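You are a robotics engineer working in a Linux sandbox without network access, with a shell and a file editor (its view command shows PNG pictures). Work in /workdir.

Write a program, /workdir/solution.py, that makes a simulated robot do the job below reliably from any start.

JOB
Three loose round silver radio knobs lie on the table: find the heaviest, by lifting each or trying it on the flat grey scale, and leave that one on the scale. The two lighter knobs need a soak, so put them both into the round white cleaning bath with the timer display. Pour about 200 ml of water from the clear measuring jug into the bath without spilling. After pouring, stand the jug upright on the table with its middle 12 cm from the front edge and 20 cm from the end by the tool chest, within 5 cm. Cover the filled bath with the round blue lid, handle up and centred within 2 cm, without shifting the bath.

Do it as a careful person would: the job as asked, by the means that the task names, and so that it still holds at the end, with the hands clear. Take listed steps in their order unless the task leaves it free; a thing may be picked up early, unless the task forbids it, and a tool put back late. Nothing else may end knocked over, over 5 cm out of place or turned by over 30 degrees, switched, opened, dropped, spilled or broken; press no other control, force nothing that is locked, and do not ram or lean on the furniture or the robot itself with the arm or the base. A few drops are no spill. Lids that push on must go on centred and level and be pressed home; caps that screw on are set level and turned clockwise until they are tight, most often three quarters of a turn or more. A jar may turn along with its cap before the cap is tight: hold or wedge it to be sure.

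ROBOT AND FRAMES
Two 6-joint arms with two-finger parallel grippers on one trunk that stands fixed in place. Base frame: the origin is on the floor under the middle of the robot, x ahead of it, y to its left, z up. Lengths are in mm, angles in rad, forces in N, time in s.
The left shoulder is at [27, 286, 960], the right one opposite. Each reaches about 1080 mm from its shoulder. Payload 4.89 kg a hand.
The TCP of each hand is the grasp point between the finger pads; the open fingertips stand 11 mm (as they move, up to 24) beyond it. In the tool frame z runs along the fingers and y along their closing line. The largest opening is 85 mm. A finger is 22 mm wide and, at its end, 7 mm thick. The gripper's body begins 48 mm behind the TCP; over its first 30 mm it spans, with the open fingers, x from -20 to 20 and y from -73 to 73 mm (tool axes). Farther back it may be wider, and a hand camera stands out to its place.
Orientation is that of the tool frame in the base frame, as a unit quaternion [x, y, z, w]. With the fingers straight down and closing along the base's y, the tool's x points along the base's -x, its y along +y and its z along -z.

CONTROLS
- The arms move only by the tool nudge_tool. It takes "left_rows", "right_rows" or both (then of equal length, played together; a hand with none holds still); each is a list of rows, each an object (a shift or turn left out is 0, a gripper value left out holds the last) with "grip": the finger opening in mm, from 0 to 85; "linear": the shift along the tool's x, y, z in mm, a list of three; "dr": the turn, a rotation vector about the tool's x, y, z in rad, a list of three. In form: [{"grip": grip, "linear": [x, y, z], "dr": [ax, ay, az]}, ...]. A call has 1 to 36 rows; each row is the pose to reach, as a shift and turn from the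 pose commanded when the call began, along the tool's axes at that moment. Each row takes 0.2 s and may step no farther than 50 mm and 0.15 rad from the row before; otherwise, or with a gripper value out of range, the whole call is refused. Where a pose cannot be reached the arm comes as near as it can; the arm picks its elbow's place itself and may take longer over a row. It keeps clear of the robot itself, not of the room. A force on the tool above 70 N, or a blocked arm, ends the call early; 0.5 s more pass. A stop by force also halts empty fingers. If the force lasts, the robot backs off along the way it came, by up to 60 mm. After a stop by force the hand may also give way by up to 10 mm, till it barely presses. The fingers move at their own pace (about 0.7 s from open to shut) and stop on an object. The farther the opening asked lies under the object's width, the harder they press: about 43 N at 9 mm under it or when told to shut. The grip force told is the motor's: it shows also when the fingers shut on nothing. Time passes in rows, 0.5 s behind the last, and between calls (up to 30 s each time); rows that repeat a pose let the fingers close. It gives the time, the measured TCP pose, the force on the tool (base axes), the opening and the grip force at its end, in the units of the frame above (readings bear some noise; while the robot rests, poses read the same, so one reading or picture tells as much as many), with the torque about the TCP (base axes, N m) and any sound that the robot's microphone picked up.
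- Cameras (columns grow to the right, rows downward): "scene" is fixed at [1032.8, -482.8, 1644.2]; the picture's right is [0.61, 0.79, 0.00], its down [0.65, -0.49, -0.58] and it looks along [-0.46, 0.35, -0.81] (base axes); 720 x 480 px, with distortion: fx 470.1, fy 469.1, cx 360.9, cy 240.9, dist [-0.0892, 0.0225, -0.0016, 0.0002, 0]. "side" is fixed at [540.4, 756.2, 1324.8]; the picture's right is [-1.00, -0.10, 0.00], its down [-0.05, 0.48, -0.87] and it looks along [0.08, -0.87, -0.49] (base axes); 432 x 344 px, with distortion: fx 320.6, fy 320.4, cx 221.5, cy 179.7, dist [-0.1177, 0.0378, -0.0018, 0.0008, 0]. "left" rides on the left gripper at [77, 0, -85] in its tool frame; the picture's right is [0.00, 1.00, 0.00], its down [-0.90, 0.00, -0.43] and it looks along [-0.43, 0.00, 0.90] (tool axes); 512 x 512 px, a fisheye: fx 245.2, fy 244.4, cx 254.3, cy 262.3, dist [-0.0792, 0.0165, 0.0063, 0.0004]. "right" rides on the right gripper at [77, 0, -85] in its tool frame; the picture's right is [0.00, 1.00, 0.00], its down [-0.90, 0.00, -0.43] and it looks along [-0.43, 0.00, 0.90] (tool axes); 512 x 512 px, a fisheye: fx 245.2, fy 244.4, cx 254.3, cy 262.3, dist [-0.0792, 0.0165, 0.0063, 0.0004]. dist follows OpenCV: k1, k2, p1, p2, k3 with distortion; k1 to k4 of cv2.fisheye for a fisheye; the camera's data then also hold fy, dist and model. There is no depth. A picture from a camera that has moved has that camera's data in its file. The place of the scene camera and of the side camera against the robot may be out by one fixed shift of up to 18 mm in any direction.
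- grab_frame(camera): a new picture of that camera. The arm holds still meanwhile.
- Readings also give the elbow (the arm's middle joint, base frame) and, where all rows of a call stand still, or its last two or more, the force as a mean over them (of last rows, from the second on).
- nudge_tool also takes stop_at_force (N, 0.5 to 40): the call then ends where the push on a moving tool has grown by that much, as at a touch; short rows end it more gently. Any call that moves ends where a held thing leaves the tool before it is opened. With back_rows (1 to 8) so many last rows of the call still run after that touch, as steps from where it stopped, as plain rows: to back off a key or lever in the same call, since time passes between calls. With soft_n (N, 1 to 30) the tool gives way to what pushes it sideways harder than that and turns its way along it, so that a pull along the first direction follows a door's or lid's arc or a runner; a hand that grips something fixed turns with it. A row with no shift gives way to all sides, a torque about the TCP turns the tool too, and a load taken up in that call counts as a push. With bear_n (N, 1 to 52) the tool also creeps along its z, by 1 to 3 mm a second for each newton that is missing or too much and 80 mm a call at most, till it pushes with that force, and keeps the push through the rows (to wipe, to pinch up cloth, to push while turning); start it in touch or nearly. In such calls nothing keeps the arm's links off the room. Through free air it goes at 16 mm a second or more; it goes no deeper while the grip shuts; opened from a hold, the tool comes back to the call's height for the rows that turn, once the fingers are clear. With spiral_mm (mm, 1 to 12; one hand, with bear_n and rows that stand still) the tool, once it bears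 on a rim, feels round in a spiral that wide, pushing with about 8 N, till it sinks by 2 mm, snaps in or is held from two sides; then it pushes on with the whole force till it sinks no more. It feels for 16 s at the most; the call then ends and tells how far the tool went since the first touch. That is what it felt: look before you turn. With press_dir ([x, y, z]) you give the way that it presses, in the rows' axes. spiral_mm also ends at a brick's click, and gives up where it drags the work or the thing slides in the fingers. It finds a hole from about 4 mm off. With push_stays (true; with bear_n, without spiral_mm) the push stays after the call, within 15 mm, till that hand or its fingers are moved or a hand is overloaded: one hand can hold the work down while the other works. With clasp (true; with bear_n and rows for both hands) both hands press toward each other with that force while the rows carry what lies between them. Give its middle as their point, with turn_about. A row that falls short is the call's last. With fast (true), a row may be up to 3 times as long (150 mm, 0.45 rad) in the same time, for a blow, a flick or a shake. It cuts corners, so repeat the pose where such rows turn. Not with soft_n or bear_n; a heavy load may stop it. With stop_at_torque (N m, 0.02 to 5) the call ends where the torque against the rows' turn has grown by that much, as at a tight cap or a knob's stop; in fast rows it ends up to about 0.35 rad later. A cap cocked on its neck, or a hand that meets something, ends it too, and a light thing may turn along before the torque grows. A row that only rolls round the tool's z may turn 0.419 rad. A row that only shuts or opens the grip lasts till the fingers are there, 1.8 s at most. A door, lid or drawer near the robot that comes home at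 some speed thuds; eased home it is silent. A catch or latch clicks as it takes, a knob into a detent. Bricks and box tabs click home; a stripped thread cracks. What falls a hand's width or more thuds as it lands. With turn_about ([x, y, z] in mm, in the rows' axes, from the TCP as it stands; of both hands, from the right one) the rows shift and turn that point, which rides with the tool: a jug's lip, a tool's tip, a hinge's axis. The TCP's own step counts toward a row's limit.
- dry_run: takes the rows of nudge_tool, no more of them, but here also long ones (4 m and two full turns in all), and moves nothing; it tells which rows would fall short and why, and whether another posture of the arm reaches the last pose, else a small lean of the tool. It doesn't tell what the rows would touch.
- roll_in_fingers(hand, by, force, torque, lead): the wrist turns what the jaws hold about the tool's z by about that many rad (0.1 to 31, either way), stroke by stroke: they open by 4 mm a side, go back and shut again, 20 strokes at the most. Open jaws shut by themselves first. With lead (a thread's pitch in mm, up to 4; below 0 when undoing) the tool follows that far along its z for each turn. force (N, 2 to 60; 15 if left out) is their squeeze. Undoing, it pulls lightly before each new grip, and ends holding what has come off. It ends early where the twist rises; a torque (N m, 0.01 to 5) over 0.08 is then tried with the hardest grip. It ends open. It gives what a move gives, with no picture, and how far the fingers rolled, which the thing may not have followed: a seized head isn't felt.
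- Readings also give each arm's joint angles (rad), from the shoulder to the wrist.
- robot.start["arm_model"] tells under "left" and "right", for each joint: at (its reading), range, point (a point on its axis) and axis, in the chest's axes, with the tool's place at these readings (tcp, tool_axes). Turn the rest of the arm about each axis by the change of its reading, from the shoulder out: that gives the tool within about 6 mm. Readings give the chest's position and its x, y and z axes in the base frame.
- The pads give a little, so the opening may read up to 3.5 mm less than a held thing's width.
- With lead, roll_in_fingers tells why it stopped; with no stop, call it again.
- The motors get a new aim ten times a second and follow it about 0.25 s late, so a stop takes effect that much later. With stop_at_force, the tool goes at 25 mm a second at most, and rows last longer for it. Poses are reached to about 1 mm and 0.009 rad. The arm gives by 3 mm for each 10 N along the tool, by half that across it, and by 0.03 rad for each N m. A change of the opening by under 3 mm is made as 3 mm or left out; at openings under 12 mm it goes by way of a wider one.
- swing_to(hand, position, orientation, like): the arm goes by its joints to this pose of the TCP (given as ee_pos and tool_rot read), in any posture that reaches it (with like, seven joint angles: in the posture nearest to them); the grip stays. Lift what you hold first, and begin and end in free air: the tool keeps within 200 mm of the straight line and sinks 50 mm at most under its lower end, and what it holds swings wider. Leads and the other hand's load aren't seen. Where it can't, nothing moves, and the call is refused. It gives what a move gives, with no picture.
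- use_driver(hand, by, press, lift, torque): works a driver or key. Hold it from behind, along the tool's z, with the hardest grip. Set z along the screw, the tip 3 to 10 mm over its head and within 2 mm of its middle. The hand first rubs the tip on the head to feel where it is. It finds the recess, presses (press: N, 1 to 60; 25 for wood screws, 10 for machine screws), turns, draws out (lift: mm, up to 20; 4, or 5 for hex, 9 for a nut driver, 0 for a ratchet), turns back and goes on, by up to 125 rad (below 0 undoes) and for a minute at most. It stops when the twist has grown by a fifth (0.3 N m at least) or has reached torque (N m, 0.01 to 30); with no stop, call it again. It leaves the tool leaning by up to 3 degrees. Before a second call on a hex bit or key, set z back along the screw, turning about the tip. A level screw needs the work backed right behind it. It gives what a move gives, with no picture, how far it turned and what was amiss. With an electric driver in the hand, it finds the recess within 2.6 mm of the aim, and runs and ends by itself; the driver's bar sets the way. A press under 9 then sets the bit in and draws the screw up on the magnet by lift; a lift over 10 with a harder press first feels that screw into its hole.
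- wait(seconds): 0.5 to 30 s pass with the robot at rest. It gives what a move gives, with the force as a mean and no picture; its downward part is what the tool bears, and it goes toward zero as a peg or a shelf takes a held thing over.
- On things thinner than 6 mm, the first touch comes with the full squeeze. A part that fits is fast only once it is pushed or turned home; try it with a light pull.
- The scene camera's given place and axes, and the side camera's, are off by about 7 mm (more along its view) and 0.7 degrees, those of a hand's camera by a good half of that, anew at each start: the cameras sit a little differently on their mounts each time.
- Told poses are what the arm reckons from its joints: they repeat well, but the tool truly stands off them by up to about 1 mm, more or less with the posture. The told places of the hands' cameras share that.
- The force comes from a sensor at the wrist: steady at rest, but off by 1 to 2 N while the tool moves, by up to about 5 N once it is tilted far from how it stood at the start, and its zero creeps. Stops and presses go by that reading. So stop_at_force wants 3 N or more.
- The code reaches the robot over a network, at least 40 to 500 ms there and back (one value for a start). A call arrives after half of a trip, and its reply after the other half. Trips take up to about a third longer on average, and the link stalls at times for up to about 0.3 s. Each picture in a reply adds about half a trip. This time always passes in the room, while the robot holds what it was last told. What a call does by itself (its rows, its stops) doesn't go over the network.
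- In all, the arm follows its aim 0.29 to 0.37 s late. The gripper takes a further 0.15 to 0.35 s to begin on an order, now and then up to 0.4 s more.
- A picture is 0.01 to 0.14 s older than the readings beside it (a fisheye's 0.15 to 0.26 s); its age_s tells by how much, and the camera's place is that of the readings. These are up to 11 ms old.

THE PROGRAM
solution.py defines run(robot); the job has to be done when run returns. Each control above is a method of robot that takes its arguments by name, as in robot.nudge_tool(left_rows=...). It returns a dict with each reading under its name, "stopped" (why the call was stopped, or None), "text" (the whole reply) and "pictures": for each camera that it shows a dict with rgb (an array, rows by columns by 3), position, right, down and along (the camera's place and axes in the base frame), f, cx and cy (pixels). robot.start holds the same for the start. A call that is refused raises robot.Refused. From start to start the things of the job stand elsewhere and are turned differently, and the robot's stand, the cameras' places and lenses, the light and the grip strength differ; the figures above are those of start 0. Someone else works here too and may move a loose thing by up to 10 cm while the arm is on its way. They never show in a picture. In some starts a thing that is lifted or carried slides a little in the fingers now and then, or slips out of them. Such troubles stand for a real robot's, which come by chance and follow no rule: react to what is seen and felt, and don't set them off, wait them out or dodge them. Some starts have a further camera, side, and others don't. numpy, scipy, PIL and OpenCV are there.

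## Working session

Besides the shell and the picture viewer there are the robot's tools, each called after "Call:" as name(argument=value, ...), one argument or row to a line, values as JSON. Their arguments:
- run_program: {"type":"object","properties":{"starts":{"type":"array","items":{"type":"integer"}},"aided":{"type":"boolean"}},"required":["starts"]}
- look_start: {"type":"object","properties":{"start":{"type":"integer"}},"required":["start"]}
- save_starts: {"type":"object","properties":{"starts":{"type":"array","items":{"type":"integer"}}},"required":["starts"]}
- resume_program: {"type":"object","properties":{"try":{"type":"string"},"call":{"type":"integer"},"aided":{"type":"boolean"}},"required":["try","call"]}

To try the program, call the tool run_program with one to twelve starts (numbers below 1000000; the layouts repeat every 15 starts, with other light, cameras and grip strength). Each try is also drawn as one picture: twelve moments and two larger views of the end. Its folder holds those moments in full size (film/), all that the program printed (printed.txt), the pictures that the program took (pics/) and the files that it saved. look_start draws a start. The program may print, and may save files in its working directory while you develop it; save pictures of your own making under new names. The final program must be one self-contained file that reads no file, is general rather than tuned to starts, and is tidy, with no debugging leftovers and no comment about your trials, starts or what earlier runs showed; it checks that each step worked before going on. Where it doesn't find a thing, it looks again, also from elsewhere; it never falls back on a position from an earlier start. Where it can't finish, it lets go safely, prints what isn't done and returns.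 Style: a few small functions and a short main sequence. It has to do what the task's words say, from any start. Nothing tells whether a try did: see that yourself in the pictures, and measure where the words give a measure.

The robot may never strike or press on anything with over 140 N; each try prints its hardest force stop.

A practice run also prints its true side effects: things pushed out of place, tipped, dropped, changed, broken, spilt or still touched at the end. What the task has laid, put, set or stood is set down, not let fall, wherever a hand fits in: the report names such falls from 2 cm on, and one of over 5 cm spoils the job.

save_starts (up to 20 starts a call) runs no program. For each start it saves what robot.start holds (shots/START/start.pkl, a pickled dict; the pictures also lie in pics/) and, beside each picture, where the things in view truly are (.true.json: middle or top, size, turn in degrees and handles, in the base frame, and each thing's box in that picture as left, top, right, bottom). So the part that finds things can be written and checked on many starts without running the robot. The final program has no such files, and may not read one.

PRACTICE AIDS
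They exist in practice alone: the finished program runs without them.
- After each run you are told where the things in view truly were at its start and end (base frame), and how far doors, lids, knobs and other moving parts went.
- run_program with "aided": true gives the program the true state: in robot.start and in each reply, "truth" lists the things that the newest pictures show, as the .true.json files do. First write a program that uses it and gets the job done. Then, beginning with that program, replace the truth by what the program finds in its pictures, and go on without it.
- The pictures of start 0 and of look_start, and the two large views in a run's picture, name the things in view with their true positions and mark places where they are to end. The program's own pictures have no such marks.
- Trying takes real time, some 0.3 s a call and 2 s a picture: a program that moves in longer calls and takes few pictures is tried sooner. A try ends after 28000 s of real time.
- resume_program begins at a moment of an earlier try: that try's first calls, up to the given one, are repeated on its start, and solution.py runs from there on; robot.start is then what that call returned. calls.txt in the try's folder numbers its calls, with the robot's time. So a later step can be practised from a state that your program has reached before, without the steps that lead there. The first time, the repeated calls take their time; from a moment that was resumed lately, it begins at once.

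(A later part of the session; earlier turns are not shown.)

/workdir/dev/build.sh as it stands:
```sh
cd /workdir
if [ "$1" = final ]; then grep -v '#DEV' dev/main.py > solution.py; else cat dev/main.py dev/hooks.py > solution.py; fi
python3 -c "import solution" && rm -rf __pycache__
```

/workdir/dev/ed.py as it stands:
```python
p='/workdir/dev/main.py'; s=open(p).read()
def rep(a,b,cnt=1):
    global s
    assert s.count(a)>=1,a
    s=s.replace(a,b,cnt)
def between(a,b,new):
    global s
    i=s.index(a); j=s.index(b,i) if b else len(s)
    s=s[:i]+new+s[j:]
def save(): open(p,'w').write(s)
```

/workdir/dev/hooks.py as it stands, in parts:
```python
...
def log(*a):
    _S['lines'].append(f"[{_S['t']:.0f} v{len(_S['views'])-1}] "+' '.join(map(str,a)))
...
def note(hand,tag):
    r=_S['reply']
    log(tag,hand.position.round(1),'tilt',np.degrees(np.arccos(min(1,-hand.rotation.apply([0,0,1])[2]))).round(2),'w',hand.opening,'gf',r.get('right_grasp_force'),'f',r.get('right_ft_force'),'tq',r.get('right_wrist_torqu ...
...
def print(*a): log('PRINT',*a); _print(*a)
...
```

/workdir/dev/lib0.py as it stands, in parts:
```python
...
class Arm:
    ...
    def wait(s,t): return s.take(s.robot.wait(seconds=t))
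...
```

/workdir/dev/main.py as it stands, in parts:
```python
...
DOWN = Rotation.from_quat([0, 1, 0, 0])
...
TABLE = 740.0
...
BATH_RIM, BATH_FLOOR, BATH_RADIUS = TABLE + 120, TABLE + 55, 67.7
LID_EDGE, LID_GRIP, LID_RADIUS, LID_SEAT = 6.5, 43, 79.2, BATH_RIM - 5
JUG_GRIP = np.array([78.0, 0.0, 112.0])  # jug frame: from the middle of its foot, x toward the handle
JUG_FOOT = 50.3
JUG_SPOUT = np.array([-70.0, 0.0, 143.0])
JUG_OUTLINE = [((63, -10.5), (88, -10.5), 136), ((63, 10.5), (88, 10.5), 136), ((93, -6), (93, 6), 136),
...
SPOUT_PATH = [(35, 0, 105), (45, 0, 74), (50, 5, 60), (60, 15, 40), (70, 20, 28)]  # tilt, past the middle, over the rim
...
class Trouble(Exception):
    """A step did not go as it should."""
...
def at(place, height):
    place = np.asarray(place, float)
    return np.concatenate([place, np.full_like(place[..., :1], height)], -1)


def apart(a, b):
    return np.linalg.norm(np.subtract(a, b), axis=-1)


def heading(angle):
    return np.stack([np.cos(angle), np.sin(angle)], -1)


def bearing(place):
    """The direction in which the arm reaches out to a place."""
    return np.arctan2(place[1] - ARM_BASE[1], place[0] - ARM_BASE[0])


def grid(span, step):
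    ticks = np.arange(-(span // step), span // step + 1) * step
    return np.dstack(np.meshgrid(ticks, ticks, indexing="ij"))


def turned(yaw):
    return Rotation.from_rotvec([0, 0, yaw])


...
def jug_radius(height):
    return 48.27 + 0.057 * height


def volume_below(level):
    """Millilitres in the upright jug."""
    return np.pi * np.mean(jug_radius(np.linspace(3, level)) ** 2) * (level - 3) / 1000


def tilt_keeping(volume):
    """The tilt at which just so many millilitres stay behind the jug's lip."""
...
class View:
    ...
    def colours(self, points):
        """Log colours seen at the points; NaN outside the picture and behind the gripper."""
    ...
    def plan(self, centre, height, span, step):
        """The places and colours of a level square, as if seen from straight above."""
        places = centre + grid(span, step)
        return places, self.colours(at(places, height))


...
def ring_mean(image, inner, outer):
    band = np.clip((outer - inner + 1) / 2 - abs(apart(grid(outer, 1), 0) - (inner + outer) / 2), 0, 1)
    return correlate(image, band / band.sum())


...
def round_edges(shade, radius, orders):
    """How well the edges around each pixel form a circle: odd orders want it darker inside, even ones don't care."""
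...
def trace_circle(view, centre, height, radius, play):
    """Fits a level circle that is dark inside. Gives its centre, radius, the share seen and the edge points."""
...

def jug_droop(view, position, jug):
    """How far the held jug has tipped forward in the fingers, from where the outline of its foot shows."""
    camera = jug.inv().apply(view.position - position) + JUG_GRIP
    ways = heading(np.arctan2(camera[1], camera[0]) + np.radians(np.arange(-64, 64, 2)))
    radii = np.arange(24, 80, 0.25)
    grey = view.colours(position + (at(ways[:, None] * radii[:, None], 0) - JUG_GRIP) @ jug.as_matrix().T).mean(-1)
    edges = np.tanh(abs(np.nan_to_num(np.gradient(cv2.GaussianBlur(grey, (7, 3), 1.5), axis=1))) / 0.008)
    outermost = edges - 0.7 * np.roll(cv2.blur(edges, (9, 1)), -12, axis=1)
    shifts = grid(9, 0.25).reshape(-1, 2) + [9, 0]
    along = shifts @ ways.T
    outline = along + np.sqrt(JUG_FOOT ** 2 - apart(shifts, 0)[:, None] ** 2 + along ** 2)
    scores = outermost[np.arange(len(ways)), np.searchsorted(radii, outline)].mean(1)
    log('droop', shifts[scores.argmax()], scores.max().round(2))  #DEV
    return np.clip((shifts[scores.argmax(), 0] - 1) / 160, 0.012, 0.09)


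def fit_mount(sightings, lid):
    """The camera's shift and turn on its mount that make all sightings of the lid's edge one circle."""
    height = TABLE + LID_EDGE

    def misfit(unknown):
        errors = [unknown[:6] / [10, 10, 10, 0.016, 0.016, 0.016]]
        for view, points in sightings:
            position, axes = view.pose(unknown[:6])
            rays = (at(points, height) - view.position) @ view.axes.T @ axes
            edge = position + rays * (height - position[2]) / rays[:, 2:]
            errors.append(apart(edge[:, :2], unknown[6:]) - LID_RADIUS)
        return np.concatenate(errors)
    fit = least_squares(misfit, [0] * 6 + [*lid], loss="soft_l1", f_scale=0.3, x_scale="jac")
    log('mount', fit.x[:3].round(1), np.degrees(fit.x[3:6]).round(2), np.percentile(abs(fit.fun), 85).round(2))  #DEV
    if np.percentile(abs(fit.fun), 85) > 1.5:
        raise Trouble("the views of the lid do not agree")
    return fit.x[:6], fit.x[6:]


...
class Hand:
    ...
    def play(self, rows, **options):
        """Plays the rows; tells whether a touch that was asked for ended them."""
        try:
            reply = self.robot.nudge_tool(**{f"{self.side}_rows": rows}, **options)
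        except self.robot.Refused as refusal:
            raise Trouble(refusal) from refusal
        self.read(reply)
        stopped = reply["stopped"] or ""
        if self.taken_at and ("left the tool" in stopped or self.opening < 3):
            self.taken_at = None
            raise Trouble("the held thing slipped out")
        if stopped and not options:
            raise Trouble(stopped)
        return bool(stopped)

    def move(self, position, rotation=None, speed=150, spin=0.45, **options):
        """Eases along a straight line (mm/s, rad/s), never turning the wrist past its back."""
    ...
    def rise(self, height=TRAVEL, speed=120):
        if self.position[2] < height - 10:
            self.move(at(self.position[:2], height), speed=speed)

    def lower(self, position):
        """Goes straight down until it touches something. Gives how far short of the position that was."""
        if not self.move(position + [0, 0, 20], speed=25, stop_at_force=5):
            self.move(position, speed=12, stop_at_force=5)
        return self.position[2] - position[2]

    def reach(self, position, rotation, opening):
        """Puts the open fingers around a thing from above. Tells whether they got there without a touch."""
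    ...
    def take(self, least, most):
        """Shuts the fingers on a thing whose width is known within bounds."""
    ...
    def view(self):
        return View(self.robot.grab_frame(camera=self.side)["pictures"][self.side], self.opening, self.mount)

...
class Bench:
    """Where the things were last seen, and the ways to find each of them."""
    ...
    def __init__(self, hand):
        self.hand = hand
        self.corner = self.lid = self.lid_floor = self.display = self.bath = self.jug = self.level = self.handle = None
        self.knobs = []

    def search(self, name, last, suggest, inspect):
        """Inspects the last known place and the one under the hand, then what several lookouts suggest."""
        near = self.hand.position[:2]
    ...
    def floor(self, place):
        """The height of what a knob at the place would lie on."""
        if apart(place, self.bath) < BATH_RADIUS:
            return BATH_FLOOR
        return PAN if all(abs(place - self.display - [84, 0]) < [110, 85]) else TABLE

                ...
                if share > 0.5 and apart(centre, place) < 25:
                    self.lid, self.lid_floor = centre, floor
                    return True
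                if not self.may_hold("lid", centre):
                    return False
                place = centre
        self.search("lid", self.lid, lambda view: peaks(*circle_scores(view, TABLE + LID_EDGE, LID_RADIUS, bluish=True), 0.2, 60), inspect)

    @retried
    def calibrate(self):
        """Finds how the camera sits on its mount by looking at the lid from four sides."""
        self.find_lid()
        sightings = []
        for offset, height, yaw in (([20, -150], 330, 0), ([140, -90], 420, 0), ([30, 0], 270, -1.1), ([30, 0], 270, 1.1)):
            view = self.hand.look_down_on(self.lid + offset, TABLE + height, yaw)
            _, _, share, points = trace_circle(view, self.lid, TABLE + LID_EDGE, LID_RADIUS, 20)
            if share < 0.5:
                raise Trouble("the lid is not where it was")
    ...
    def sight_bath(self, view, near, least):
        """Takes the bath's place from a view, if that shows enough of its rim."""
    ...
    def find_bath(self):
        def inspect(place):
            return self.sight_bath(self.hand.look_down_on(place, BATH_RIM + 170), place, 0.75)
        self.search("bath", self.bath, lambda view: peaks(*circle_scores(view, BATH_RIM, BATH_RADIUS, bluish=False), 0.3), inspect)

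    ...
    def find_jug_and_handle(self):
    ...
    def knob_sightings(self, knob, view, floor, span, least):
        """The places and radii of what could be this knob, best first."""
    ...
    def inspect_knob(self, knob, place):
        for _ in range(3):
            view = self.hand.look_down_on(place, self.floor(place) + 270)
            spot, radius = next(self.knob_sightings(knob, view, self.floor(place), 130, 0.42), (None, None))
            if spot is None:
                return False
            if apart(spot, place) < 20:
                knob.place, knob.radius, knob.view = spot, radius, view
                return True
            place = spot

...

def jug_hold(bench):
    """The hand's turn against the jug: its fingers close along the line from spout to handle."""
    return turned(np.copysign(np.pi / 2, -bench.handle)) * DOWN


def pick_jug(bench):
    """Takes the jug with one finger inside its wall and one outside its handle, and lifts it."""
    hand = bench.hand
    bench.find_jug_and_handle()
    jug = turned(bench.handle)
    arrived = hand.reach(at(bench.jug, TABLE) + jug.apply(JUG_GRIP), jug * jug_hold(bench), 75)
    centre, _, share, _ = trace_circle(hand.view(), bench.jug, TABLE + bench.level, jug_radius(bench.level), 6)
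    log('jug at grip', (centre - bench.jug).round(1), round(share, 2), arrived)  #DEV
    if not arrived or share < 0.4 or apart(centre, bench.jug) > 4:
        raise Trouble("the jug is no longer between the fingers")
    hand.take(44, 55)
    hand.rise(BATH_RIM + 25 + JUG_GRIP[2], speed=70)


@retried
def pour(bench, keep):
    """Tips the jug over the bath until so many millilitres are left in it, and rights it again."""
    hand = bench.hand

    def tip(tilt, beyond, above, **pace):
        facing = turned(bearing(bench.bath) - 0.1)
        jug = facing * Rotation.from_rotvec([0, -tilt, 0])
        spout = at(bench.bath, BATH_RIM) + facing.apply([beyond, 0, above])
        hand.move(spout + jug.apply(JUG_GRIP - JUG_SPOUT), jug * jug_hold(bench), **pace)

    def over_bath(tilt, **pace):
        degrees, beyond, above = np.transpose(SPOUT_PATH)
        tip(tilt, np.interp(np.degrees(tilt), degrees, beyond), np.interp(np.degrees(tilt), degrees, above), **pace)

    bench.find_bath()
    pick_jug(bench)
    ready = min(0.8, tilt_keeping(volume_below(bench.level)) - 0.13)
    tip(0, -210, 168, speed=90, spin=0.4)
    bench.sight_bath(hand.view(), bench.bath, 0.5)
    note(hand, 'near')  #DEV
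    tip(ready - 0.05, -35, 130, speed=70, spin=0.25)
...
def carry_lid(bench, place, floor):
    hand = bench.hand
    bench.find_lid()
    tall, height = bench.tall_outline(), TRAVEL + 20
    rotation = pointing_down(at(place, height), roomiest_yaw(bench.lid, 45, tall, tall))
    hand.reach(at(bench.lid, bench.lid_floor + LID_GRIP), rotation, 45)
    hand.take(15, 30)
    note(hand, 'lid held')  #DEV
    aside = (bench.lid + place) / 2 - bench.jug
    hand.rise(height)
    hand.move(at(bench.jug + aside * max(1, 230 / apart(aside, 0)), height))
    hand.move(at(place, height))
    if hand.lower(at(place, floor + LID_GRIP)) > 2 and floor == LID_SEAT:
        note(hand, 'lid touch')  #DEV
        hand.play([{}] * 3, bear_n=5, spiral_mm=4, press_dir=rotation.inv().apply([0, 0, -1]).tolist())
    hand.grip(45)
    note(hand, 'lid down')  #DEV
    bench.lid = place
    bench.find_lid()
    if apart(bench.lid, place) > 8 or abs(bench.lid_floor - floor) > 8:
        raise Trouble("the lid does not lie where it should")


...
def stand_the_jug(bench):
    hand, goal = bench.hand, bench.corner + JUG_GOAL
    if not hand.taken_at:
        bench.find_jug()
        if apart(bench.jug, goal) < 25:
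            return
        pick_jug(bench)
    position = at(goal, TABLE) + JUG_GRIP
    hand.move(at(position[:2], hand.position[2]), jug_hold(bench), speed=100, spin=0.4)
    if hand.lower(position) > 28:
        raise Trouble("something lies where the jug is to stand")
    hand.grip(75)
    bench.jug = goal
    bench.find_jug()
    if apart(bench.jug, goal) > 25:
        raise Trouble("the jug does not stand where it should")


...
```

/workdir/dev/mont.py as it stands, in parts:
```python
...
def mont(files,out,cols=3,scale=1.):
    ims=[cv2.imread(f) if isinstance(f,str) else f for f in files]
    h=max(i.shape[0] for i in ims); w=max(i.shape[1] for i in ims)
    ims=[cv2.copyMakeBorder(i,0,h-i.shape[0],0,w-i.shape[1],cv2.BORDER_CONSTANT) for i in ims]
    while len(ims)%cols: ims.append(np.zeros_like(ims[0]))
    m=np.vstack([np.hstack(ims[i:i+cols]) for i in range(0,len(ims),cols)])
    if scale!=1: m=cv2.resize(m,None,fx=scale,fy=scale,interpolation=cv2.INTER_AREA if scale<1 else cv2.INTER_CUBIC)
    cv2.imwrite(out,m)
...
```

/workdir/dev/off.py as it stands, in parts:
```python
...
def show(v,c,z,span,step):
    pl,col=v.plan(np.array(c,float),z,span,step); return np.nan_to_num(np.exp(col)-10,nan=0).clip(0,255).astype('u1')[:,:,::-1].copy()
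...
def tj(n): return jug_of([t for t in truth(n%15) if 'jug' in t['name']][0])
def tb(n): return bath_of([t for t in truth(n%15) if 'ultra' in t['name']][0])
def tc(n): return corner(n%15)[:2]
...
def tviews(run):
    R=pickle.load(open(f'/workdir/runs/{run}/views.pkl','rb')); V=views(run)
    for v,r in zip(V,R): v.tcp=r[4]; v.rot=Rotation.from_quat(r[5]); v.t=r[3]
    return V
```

```bash
cd /workdir/dev; cat > t2.py <<'E'
from off import *
def slide(view,position,jug,grip,level,tone,d,k):
    middle=position+jug.apply([0,0,level]-grip)
    out=[]
    for s in range(-4,56,4):
        places,col=view.plan(middle[:2],middle[2]-s,80,1)
        t=col@tone; ok=~np.isnan(t); R=jug_radius(level)
        if k==0:
            m=lambda a,b: ring_mean(np.nan_to_num(t),a,b)/(ring_mean(ok,a,b)+1e-6)
            sc=(m(R-d,R-1)-m(R+1,R+d))*10
        else:
            sc=round_edges(-cv2.GaussianBlur(t,(0,0),d)*k,R,(1,3) if k>1 else (2,4))
        out.append(sc[apart(places,middle[:2])<7].max())
    return np.array(out)
lev={22:50,18:50.6,15:47.6,0:49.7,1:59.4}
ims=[]
for tone,d,k in (([-1,1,0],7,0),([-1,.5,.5],7,0),([-1,1,0],1.5,8),([.5,.5,0],.5,1)):
  print(tone,d,k)
  for s in (22,18,15,0,1):
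    V=tviews(f'014_start{s}'); phi,zg=.62,107
    side=-1 if s in (22,1) else 1
    grip=at(55*heading(-side*phi),zg)
    hold=turned(-side*phi)*Rotation.from_rotvec([0,0.057,0])*turned(side*np.pi/2)*DOWN
    v=V[7]; print(f'{s:2}',slide(v,v.tcp,v.rot*hold.inv(),grip,lev[s],tone,d,k))
    m=v.tcp+(v.rot*hold.inv()).apply([0,0,lev[s]]-grip)
    if k==1: ims.append(show(v,m[:2],m[2],90,.5)); 
    if k==8: ims.append(cv2.cvtColor(np.uint8(np.clip(np.nan_to_num(v.plan(m[:2],m[2],90,.5)[1]@[-1,1,0])*1000+128,0,255)),cv2.COLOR_GRAY2BGR))
mont(ims,'m.png',5,1)
E
python3 t2.py
```

```text
[-1, 1, 0] 7 0
22 [0.43 0.6  0.7  0.7  0.64 0.57 0.44 0.31 0.26 0.23 0.2  0.18 0.16 0.13 0.11]
18 [ 0.2   0.2   0.15 -0.03 -0.09 -0.12 -0.13 -0.12 -0.13 -0.14 -0.14 -0.12 -0.08 -0.05 -0.02]
15 [0.12 0.11 0.08 0.11 0.12 0.12 0.12 0.17 0.25 0.32 0.34 0.32 0.3  0.27 0.21]
 0 [0.52 0.53 0.53 0.55 0.5  0.33 0.22 0.15 0.11 0.09 0.09 0.09 0.09 0.07 0.05]
 1 [0.48 0.5  0.51 0.46 0.29 0.18 0.15 0.13 0.12 0.09 0.07 0.06 0.04 0.04 0.05]
[-1, 0.5, 0.5] 7 0
22 [0.37 0.58 0.69 0.7  0.61 0.51 0.36 0.24 0.21 0.19 0.17 0.15 0.13 0.1  0.08]
18 [ 0.3   0.32  0.28  0.11  0.05  0.   -0.03 -0.02 -0.   -0.01 -0.01  0.    0.02  0.03  0.05]
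15 [0.1  0.1  0.13 0.19 0.21 0.21 0.2  0.23 0.34 0.43 0.46 0.44 0.4  0.34 0.28]
 0 [0.55 0.56 0.55 0.56 0.49 0.29 0.18 0.13 0.11 0.09 0.08 0.08 0.08 0.08 0.07]
 1 [0.57 0.62 0.63 0.57 0.36 0.22 0.18 0.15 0.11 0.08 0.06 0.06 0.04 0.02 0.03]
[-1, 1, 0] 1.5 8
22 [0.14 0.2  0.28 0.31 0.28 0.23 0.17 0.09 0.11 0.11 0.1  0.07 0.07 0.06 0.06]
18 [0.16 0.18 0.21 0.15 0.08 0.05 0.03 0.06 0.08 0.06 0.04 0.06 0.06 0.07 0.06]
15 [0.07 0.07 0.08 0.09 0.09 0.1  0.11 0.11 0.16 0.25 0.3  0.26 0.22 0.22 0.17]
 0 [0.26 0.26 0.22 0.24 0.21 0.09 0.09 0.09 0.1  0.09 0.09 0.09 0.09 0.11 0.12]
 1 [0.3  0.31 0.28 0.25 0.16 0.17 0.18 0.17 0.11 0.07 0.07 0.08 0.08 0.07 0.07]
[0.5, 0.5, 0] 0.5 1
22 [0.13 0.13 0.14 0.15 0.16 0.14 0.14 0.13 0.14 0.15 0.15 0.19 0.18 0.17 0.2 ]
18 [0.13 0.15 0.15 0.14 0.07 0.08 0.09 0.13 0.15 0.2  0.23 0.21 0.17 0.14 0.13]
15 [0.06 0.06 0.07 0.07 0.06 0.07 0.06 0.08 0.11 0.15 0.22 0.21 0.19 0.18 0.16]
 0 [0.13 0.16 0.16 0.13 0.13 0.11 0.11 0.09 0.1  0.13 0.14 0.17 0.16 0.15 0.17]
 1 [0.1  0.12 0.13 0.12 0.11 0.11 0.11 0.12 0.13 0.13 0.17 0.24 0.21 0.19 0.18]
```

View /workdir/dev/m.png

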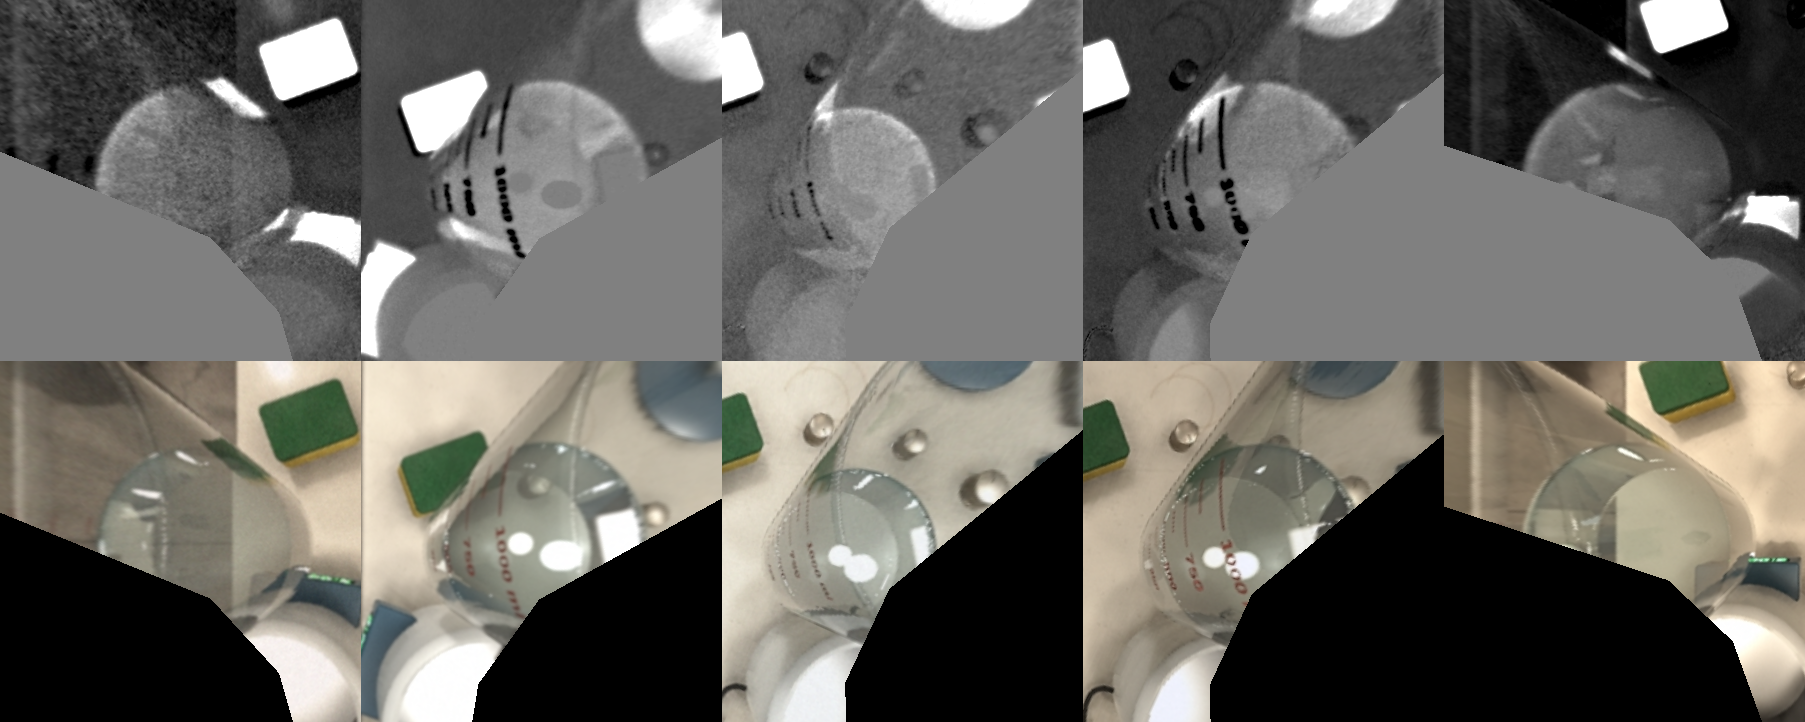

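```bash
cd /workdir/dev; cat > t2.py <<'E'
from off import *
def jug_slide(view, middle, radius):
    rings = heading(np.radians(np.arange(0, 360, 3)))[:, None] * (radius + np.arange(-6, 7))[:, None]
    def score(slide):
        red = view.colours(middle + at(rings, -slide)) @ [2, -1, -1]
        return np.nanmean(np.tanh(2 * red @ np.sign(np.arange(-6, 7))))
    return np.array([score(s) for s in range(-4,56,4)]),max(range(-6,56,2),key=score)
lev={22:50,18:50.6,15:47.6,0:49.7,1:59.4}
for i in (6,7):
  for s in (22,18,15,0,1):
    V=tviews(f'014_start{s}'); phi,zg=.62,107
    side=-1 if s in (22,1) else 1
    grip=at(55*heading(-side*phi),zg)
    hold=turned(-side*phi)*Rotation.from_rotvec([0,0.057,0])*turned(side*np.pi/2)*DOWN
    v=V[i]; m=v.tcp+(v.rot*hold.inv()).apply([0,0,lev[s]]-grip)
    print(f'{s:2}',*jug_slide(v,m,jug_radius(lev[s])))
    if i==7:
        b=Bench(None); main.log=print; b.sight_bath(v,tb(s)[0][:2] if isinstance(tb(s),tuple) else tb(s)[:2],.3); print(tb(s))
E
python3 t2.py; python3 - <<'E'
import sys; sys.path.insert(0,'/workdir/dev')
from off import *
for n in range(15): print(n,tj(n),tc(n))
E
```

```text
22 [0.46 0.57 0.53 0.21 0.06 0.08 0.09 0.1  0.11 0.09 0.07 0.06 0.06 0.05 0.06] 2
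18 [0.57 0.45 0.14 0.12 0.16 0.18 0.17 0.17 0.19 0.19 0.19 0.19 0.22 0.21 0.19] -6
15 [ 0.35  0.37  0.25  0.02  0.05  0.15  0.13  0.08  0.07  0.06  0.02 -0.02  0.01  0.03  0.03] 0
 0 [ 0.43  0.44  0.2   0.04  0.08  0.09  0.07  0.03  0.02 -0.01 -0.04 -0.02 -0.01  0.02  0.03] -2
 1 [0.73 0.75 0.52 0.23 0.18 0.17 0.17 0.19 0.21 0.22 0.19 0.17 0.15 0.14 0.12] -2
22 [ 0.2   0.26  0.52  0.63  0.61  0.32  0.14  0.15  0.11  0.04 -0.05 -0.17 -0.24 -0.24 -0.23] 8
[ 840.88 -276.67]
18 [ 0.34  0.37  0.29  0.06 -0.03 -0.03 -0.06 -0.1  -0.1  -0.06 -0.08 -0.09 -0.07 -0.03 -0.02] -2
[ 795.1  -319.72]
15 [ 0.06  0.09  0.04  0.11  0.23  0.24  0.2   0.17  0.18  0.27  0.41  0.49  0.45  0.2  -0.  ] 40
[ 892. -152.]
 0 [0.42 0.58 0.61 0.41 0.15 0.13 0.17 0.15 0.11 0.05 0.02 0.04 0.02 0.04 0.08] 4
[ 892. -152.]
 1 [ 0.43  0.6   0.59  0.33  0.19  0.16  0.11  0.09  0.06  0.05  0.06  0.01 -0.03 -0.01  0.02] 2
[ 942. -186.]
0 (array([ 468.21, -264.02]), np.float64(-1.5184364492350666)) [ 370. -370.]
1 (array([ 424.45, -228.63]), np.float64(0.24434609527920614)) [ 370. -370.]
2 (array([ 481.13, -202.42]), np.float64(1.8500490071139892)) [ 370. -320.]
3 (array([ 363.48, -257.01]), np.float64(-1.53588974175501)) [ 320. -420.]
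4 (array([ 442.95, -284.96]), np.float64(1.5009831567151235)) [ 370. -370.]
5 (array([ 428.72, -337.14]), np.float64(-2.949606435870417)) [ 320. -420.]
6 (array([ 410., -290.]), np.float64(-1.5707963267948966)) [ 320. -420.]
7 (array([ 400., -250.]), np.float64(0.0)) [ 320. -370.]
8 (array([ 460., -240.]), np.float64(-1.5707963267948966)) [ 370. -370.]
9 (array([ 422.74, -279.  ]), np.float64(-1.5533430342749532)) [ 370. -370.]
10 (array([ 416.79, -279.98]), np.float64(1.6231562043547265)) [ 370. -370.]
11 (array([ 410., -240.]), np.float64(-1.5707963267948966)) [ 320. -370.]
12 (array([ 388.87, -232.42]), np.float64(1.2915436464758039)) [ 320. -370.]
13 (array([ 435.33, -250.88]), np.float64(-0.20943951023931956)) [ 370. -370.]
14 (array([ 460., -290.]), np.float64(-1.5707963267948966)) [ 370. -420.]
```

```bash
cd /workdir; for r in runs/009_start{0,18,22,23,26} runs/008_*; do echo $r $(grep "] lid \[" $r/log.txt | sed 's/.*\] \([0-9.]* [0-9.]*\) .*/\1;/'); done; grep "lid" runs/009_start18/log.txt | tail -12 | cut -c1-220
```

```text
runs/009_start0 740.5 0.95; 740.0 0.96; 740.0 0.93; 855.6 0.95;
runs/009_start18 737.2 0.87; 740.0 0.88; 740.1 0.9; 740.1 0.91; 858.8 0.79;
runs/009_start22 738.4 0.9; 740.4 0.9; 740.1 0.9; 850.6 0.63;
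runs/009_start23 740.3 0.95; 740.3 0.91; 740.0 0.93; 855.9 0.77;
runs/009_start26 745.5 0.97; 740.2 0.95; 739.9 0.94; 855.5 0.88;
runs/008_start1 748.3 0.91; 740.4 0.95; 740.0 0.88; 740.3 0.93; 740.1 0.87; 855.3 0.96;
runs/008_start10 733.8 0.97; 740.2 0.96; 739.8 0.95; 740.1 0.95; 855.5 0.94;
runs/008_start12 743.2 0.88; 740.0 0.91; 739.9 0.85; 739.8 0.84; 855.5 0.89;
runs/008_start14 750.1 0.91; 739.6 0.95; 739.8 0.9; 855.3 0.95;
runs/008_start15 738.8 0.94; 740.1 0.96; 740.3 0.97; 855.3 0.92;
runs/008_start17 733.7 0.88; 740.4 0.9; 740.4 0.92; 739.9 0.93;
runs/008_start4 738.5 0.9; 739.8 0.88; 739.6 0.93; 740.3 0.95; 855.5 0.95;
runs/008_start6 742.9 0.93; 739.8 0.82; 739.7 0.87; 740.0 0.89; 739.6 0.88; 855.4 0.88;
[9 v1] suggest lid (130, 130) [[127.0, 397.0]]
[12 v2] lid [442.6 -18.8] 737.2 0.87 0.7
[339 v47] lid [449.1 -17.3] 740.0 0.88 0.66
[436 v62] lid [449.4 -17.6] 740.1 0.9 0.68
[452 v62] lid held [448.9 -17.1 783.3] tilt 0.49 w 25.6 gf 26.6 f [-0.6, 0.1, 0.7] tq [-0.03, -0.1, 0.03] [('bath lid', [447.0, -16.0, 756.0], 0)]
[454 v62] PRINT carry_lid: the held thing slipped out; trying again
[457 v63] lid [451.1 -16.1] 740.1 0.91 0.67
[473 v63] lid held [451.4 -15.9 783.4] tilt 0.11 w 25.6 gf 26.7 f [-1.1, -0.3, 0.4] tq [0.0, -0.14, 0.01] [('bath lid', [449.0, -15.0, 756.0], 0)]
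[484 v63] lid touch [ 797.2 -319.3  912.4] tilt 0.47 w 24.8 gf 26.7 f [-0.3, -0.1, -1.3] tq [0.02, -0.05, 0.01] [('bath lid', [795.0, -320.0, 886.0], 10)]
[504 v63] lid down [ 800.9 -318.2  909.3] tilt 0.77 w 45.6 gf 0.1 f [-0.9, 0.4, -0.1] tq [-0.07, -0.12, 0.0] [('bath lid', [798.0, -319.0, 874.0], 2)]
[508 v64] lid [ 800.8 -318.7] 858.8 0.79 0.57
```

```bash
cd /workdir/dev; cp main.py main_009.py; cat > e.py <<'E'
from ed import *
between('JUG_GRIP = np','JUG_SPOUT =','''JUG_FOOT, JUG_FLARE = 50.3, 0.057  # the foot's radius, and the slope of the wall
JUG_GRIP = np.array([55.0, 0.0, 107.0])  # jug frame: from the middle of its foot, x toward the handle
''')
rep('48.27 + 0.057 * height','48.27 + JUG_FLARE * height')
between('def jug_droop','def fit_mount','''def jug_slide(view, surface, radius):
    """How far the held jug has slid down, from the height at which its water shows as a disc of its true size."""
    offsets = np.arange(-6, 7)
    rings = heading(np.radians(np.arange(0, 360, 3)))[:, None] * (radius + offsets)[:, None]

    def score(slide):
        red = view.colours(surface + at(rings, -slide)) @ [4, -2, -2]
        return np.nansum(np.tanh(red @ np.sign(offsets)))
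    log('slide', [int(score(slide)) for slide in range(0, 56, 4)])  #DEV
    return max(range(0, 56, 2), key=score)


def jug_droop(view, foot, jug):
    """How far the held jug has tipped forward in the fingers, from the slope of its wall's outline."""
    heights, offsets = np.arange(10, 126, 2), np.arange(-24, 32, 0.25)
    outward = at(heading(np.copysign(2.42, jug.inv().apply(view.position - foot)[1])), 0)
    wall = (jug_radius(heights)[:, None] + offsets)[..., None] * outward + heights[:, None, None] * [0, 0, 1]
    grey = view.colours(foot + wall @ jug.as_matrix().T).mean(-1)
    edges = np.tanh(abs(np.nan_to_num(np.gradient(cv2.GaussianBlur(grey, (7, 3), 1.5), axis=1))) / 0.008)
    outermost = edges - 0.7 * np.roll(cv2.blur(edges, (9, 1)), -12, axis=1)
    shifts, slopes = (grid(40, 1).reshape(-1, 2) * [0.12, 0.0035] + [2.5, 0]).T
    lines = np.searchsorted(offsets, shifts[:, None] + np.outer(slopes, JUG_GRIP[2] - heights))
    scores = outermost[np.arange(len(heights)), lines].mean(1) - 0.5 * abs(slopes)
    log('droop', shifts[scores.argmax()].round(1), np.degrees(slopes[scores.argmax()]).round(1), scores.max().round(2))  #DEV
    return 0.007 - 0.58 * slopes[scores.argmax()]


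''')
rep('self.opening < 3)','self.opening < 1)')
rep('''        self.knobs = []

''','''        self.knobs = []
        self.slide = 0  # how far the jug has slid down in the fingers

''')
rep('''            spot, radius = next(self.knob_sightings(knob, view, self.floor(place), 130, 0.42), (None, None))
            if spot is None:
                return False
''','''            sightings = list(self.knob_sightings(knob, view, self.floor(place), 130, 0.42))
            if not sightings:
                return False
            spot, radius = min(sightings, key=lambda sighting: apart(sighting[0], place))
''')
between('def jug_hold','@retried\ndef carry_lid','''def jug_hold(bench):
    """The hand's position and turn in the jug's frame: it pinches the wall right beside the handle."""
    side = -1 if -2.7 < bench.handle < 0 else 1
    around = turned(0.62 * side)
    rotation = around * Rotation.from_rotvec([0, JUG_FLARE, 0]) * turned(-side * np.pi / 2) * DOWN
    return around.apply(JUG_GRIP + [0, 0, bench.slide]), rotation


def held_jug(bench):
    """The foot and the turn of the jug in the hand."""
    grip, hold = jug_hold(bench)
    jug = bench.hand.rotation * hold.inv()
    return bench.hand.position - jug.apply(grip), jug


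def watch_jug(bench):
    """Takes a view and checks in it that the upright jug still sits well in the fingers."""
    view = bench.hand.view()
    bench.slide += jug_slide(view, held_jug(bench)[0] + [0, 0, bench.level], jug_radius(bench.level))
    note(bench.hand, f'watch {bench.slide}')  #DEV
    if bench.slide > 18:
        raise Trouble(f"the jug has slid {bench.slide} mm in the fingers")
    return view


def pick_jug(bench):
    hand = bench.hand
    bench.find_jug_and_handle()
    bench.slide = 0
    jug, (grip, hold) = turned(bench.handle), jug_hold(bench)
    arrived = hand.reach(at(bench.jug, TABLE) + jug.apply(grip), jug * hold, 26)
    centre, _, share, _ = trace_circle(hand.view(), bench.jug, TABLE + bench.level, jug_radius(bench.level), 6)
    log('jug at grip', (centre - bench.jug).round(1), round(share, 2), arrived)  #DEV
    if not arrived or share < 0.4 or apart(centre, bench.jug) > 4:
        raise Trouble("the jug is no longer between the fingers")
    hand.take(1, 9)
    hand.rise(BATH_RIM + 25 + JUG_GRIP[2], speed=70)
    watch_jug(bench)


def tip_jug(bench, tilt, beyond, above, swing=0, **pace):
    """Tips the jug toward the robot, its spout so far past the bath's middle and over its rim."""
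    grip, hold = jug_hold(bench)
    facing = turned(bearing(bench.bath) - 0.1)
    jug = facing * turned(-np.copysign(swing, grip[1])) * Rotation.from_rotvec([0, -tilt, 0])
    spout = at(bench.bath, BATH_RIM) + facing.apply([beyond, np.copysign(60 * swing, -grip[1]) * -1, above])
    bench.hand.move(spout + jug.apply(grip - JUG_SPOUT), jug * hold, **pace)


def tip_over_bath(bench, tilt, **pace):
    degrees, *path = np.transpose(SPOUT_PATH)
    tip_jug(bench, tilt, *(np.interp(np.degrees(tilt), degrees, values) for values in path), **pace)


@retried
def pour(bench, keep):
    """Tips the jug over the bath until so many millilitres are left in it, and rights it again."""
    hand = bench.hand
    bench.find_bath()
    pick_jug(bench)
    ready = min(0.8, tilt_keeping(volume_below(bench.level)) - 0.13)
    tip_jug(bench, 0, -190, 185, swing=0.85, speed=90, spin=0.4)
    if not bench.sight_bath(watch_jug(bench), bench.bath, 0.5):
        raise Trouble("the bath is not where it was")
    tip_jug(bench, ready - 0.05, -35, 145, speed=70, spin=0.25)
    try:
        tip_over_bath(bench, ready, speed=45)
        tip_over_bath(bench, tilt_keeping(keep) - 0.06, spin=0.06)
        droop = jug_droop(hand.view(), *held_jug(bench))
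        note(hand, f'ready {np.degrees(droop):.1f}')  #DEV
        tip_over_bath(bench, tilt_keeping(keep) - droop, spin=0.06)
        hand.robot.wait(seconds=4)
        note(hand, f'final {np.degrees(tilt_keeping(keep)):.1f} keep {keep:.0f}')  #DEV
    finally:
        tip_over_bath(bench, ready, spin=0.25)
        tip_jug(bench, ready - 0.05, -35, 145, speed=70)
        tip_jug(bench, 0, -210, 185, speed=80, spin=0.3)


''')
rep('np.copysign(60 * swing, -grip[1]) * -1','np.copysign(60 * swing, grip[1])')
rep('abs(bench.lid_floor - floor) > 8:','not -8 < bench.lid_floor - floor < 2.5:')
rep('''    position = at(goal, TABLE) + JUG_GRIP
    hand.move(at(position[:2], hand.position[2]), jug_hold(bench), speed=100, spin=0.4)
    if hand.lower(position) > 28:
        raise Trouble("something lies where the jug is to stand")
    hand.grip(75)
''','''    grip, hold = jug_hold(bench)
    hand.move(at(goal + grip[:2], hand.position[2]), hold, speed=100, spin=0.4)
    if hand.lower(at(goal, TABLE - 8) + grip) > 36:
        raise Trouble("something lies where the jug is to stand")
    note(hand, 'stood')  #DEV
    hand.grip(26)
''')
save()
E
python3 e.py; sh build.sh
```

```text
(no output)
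```

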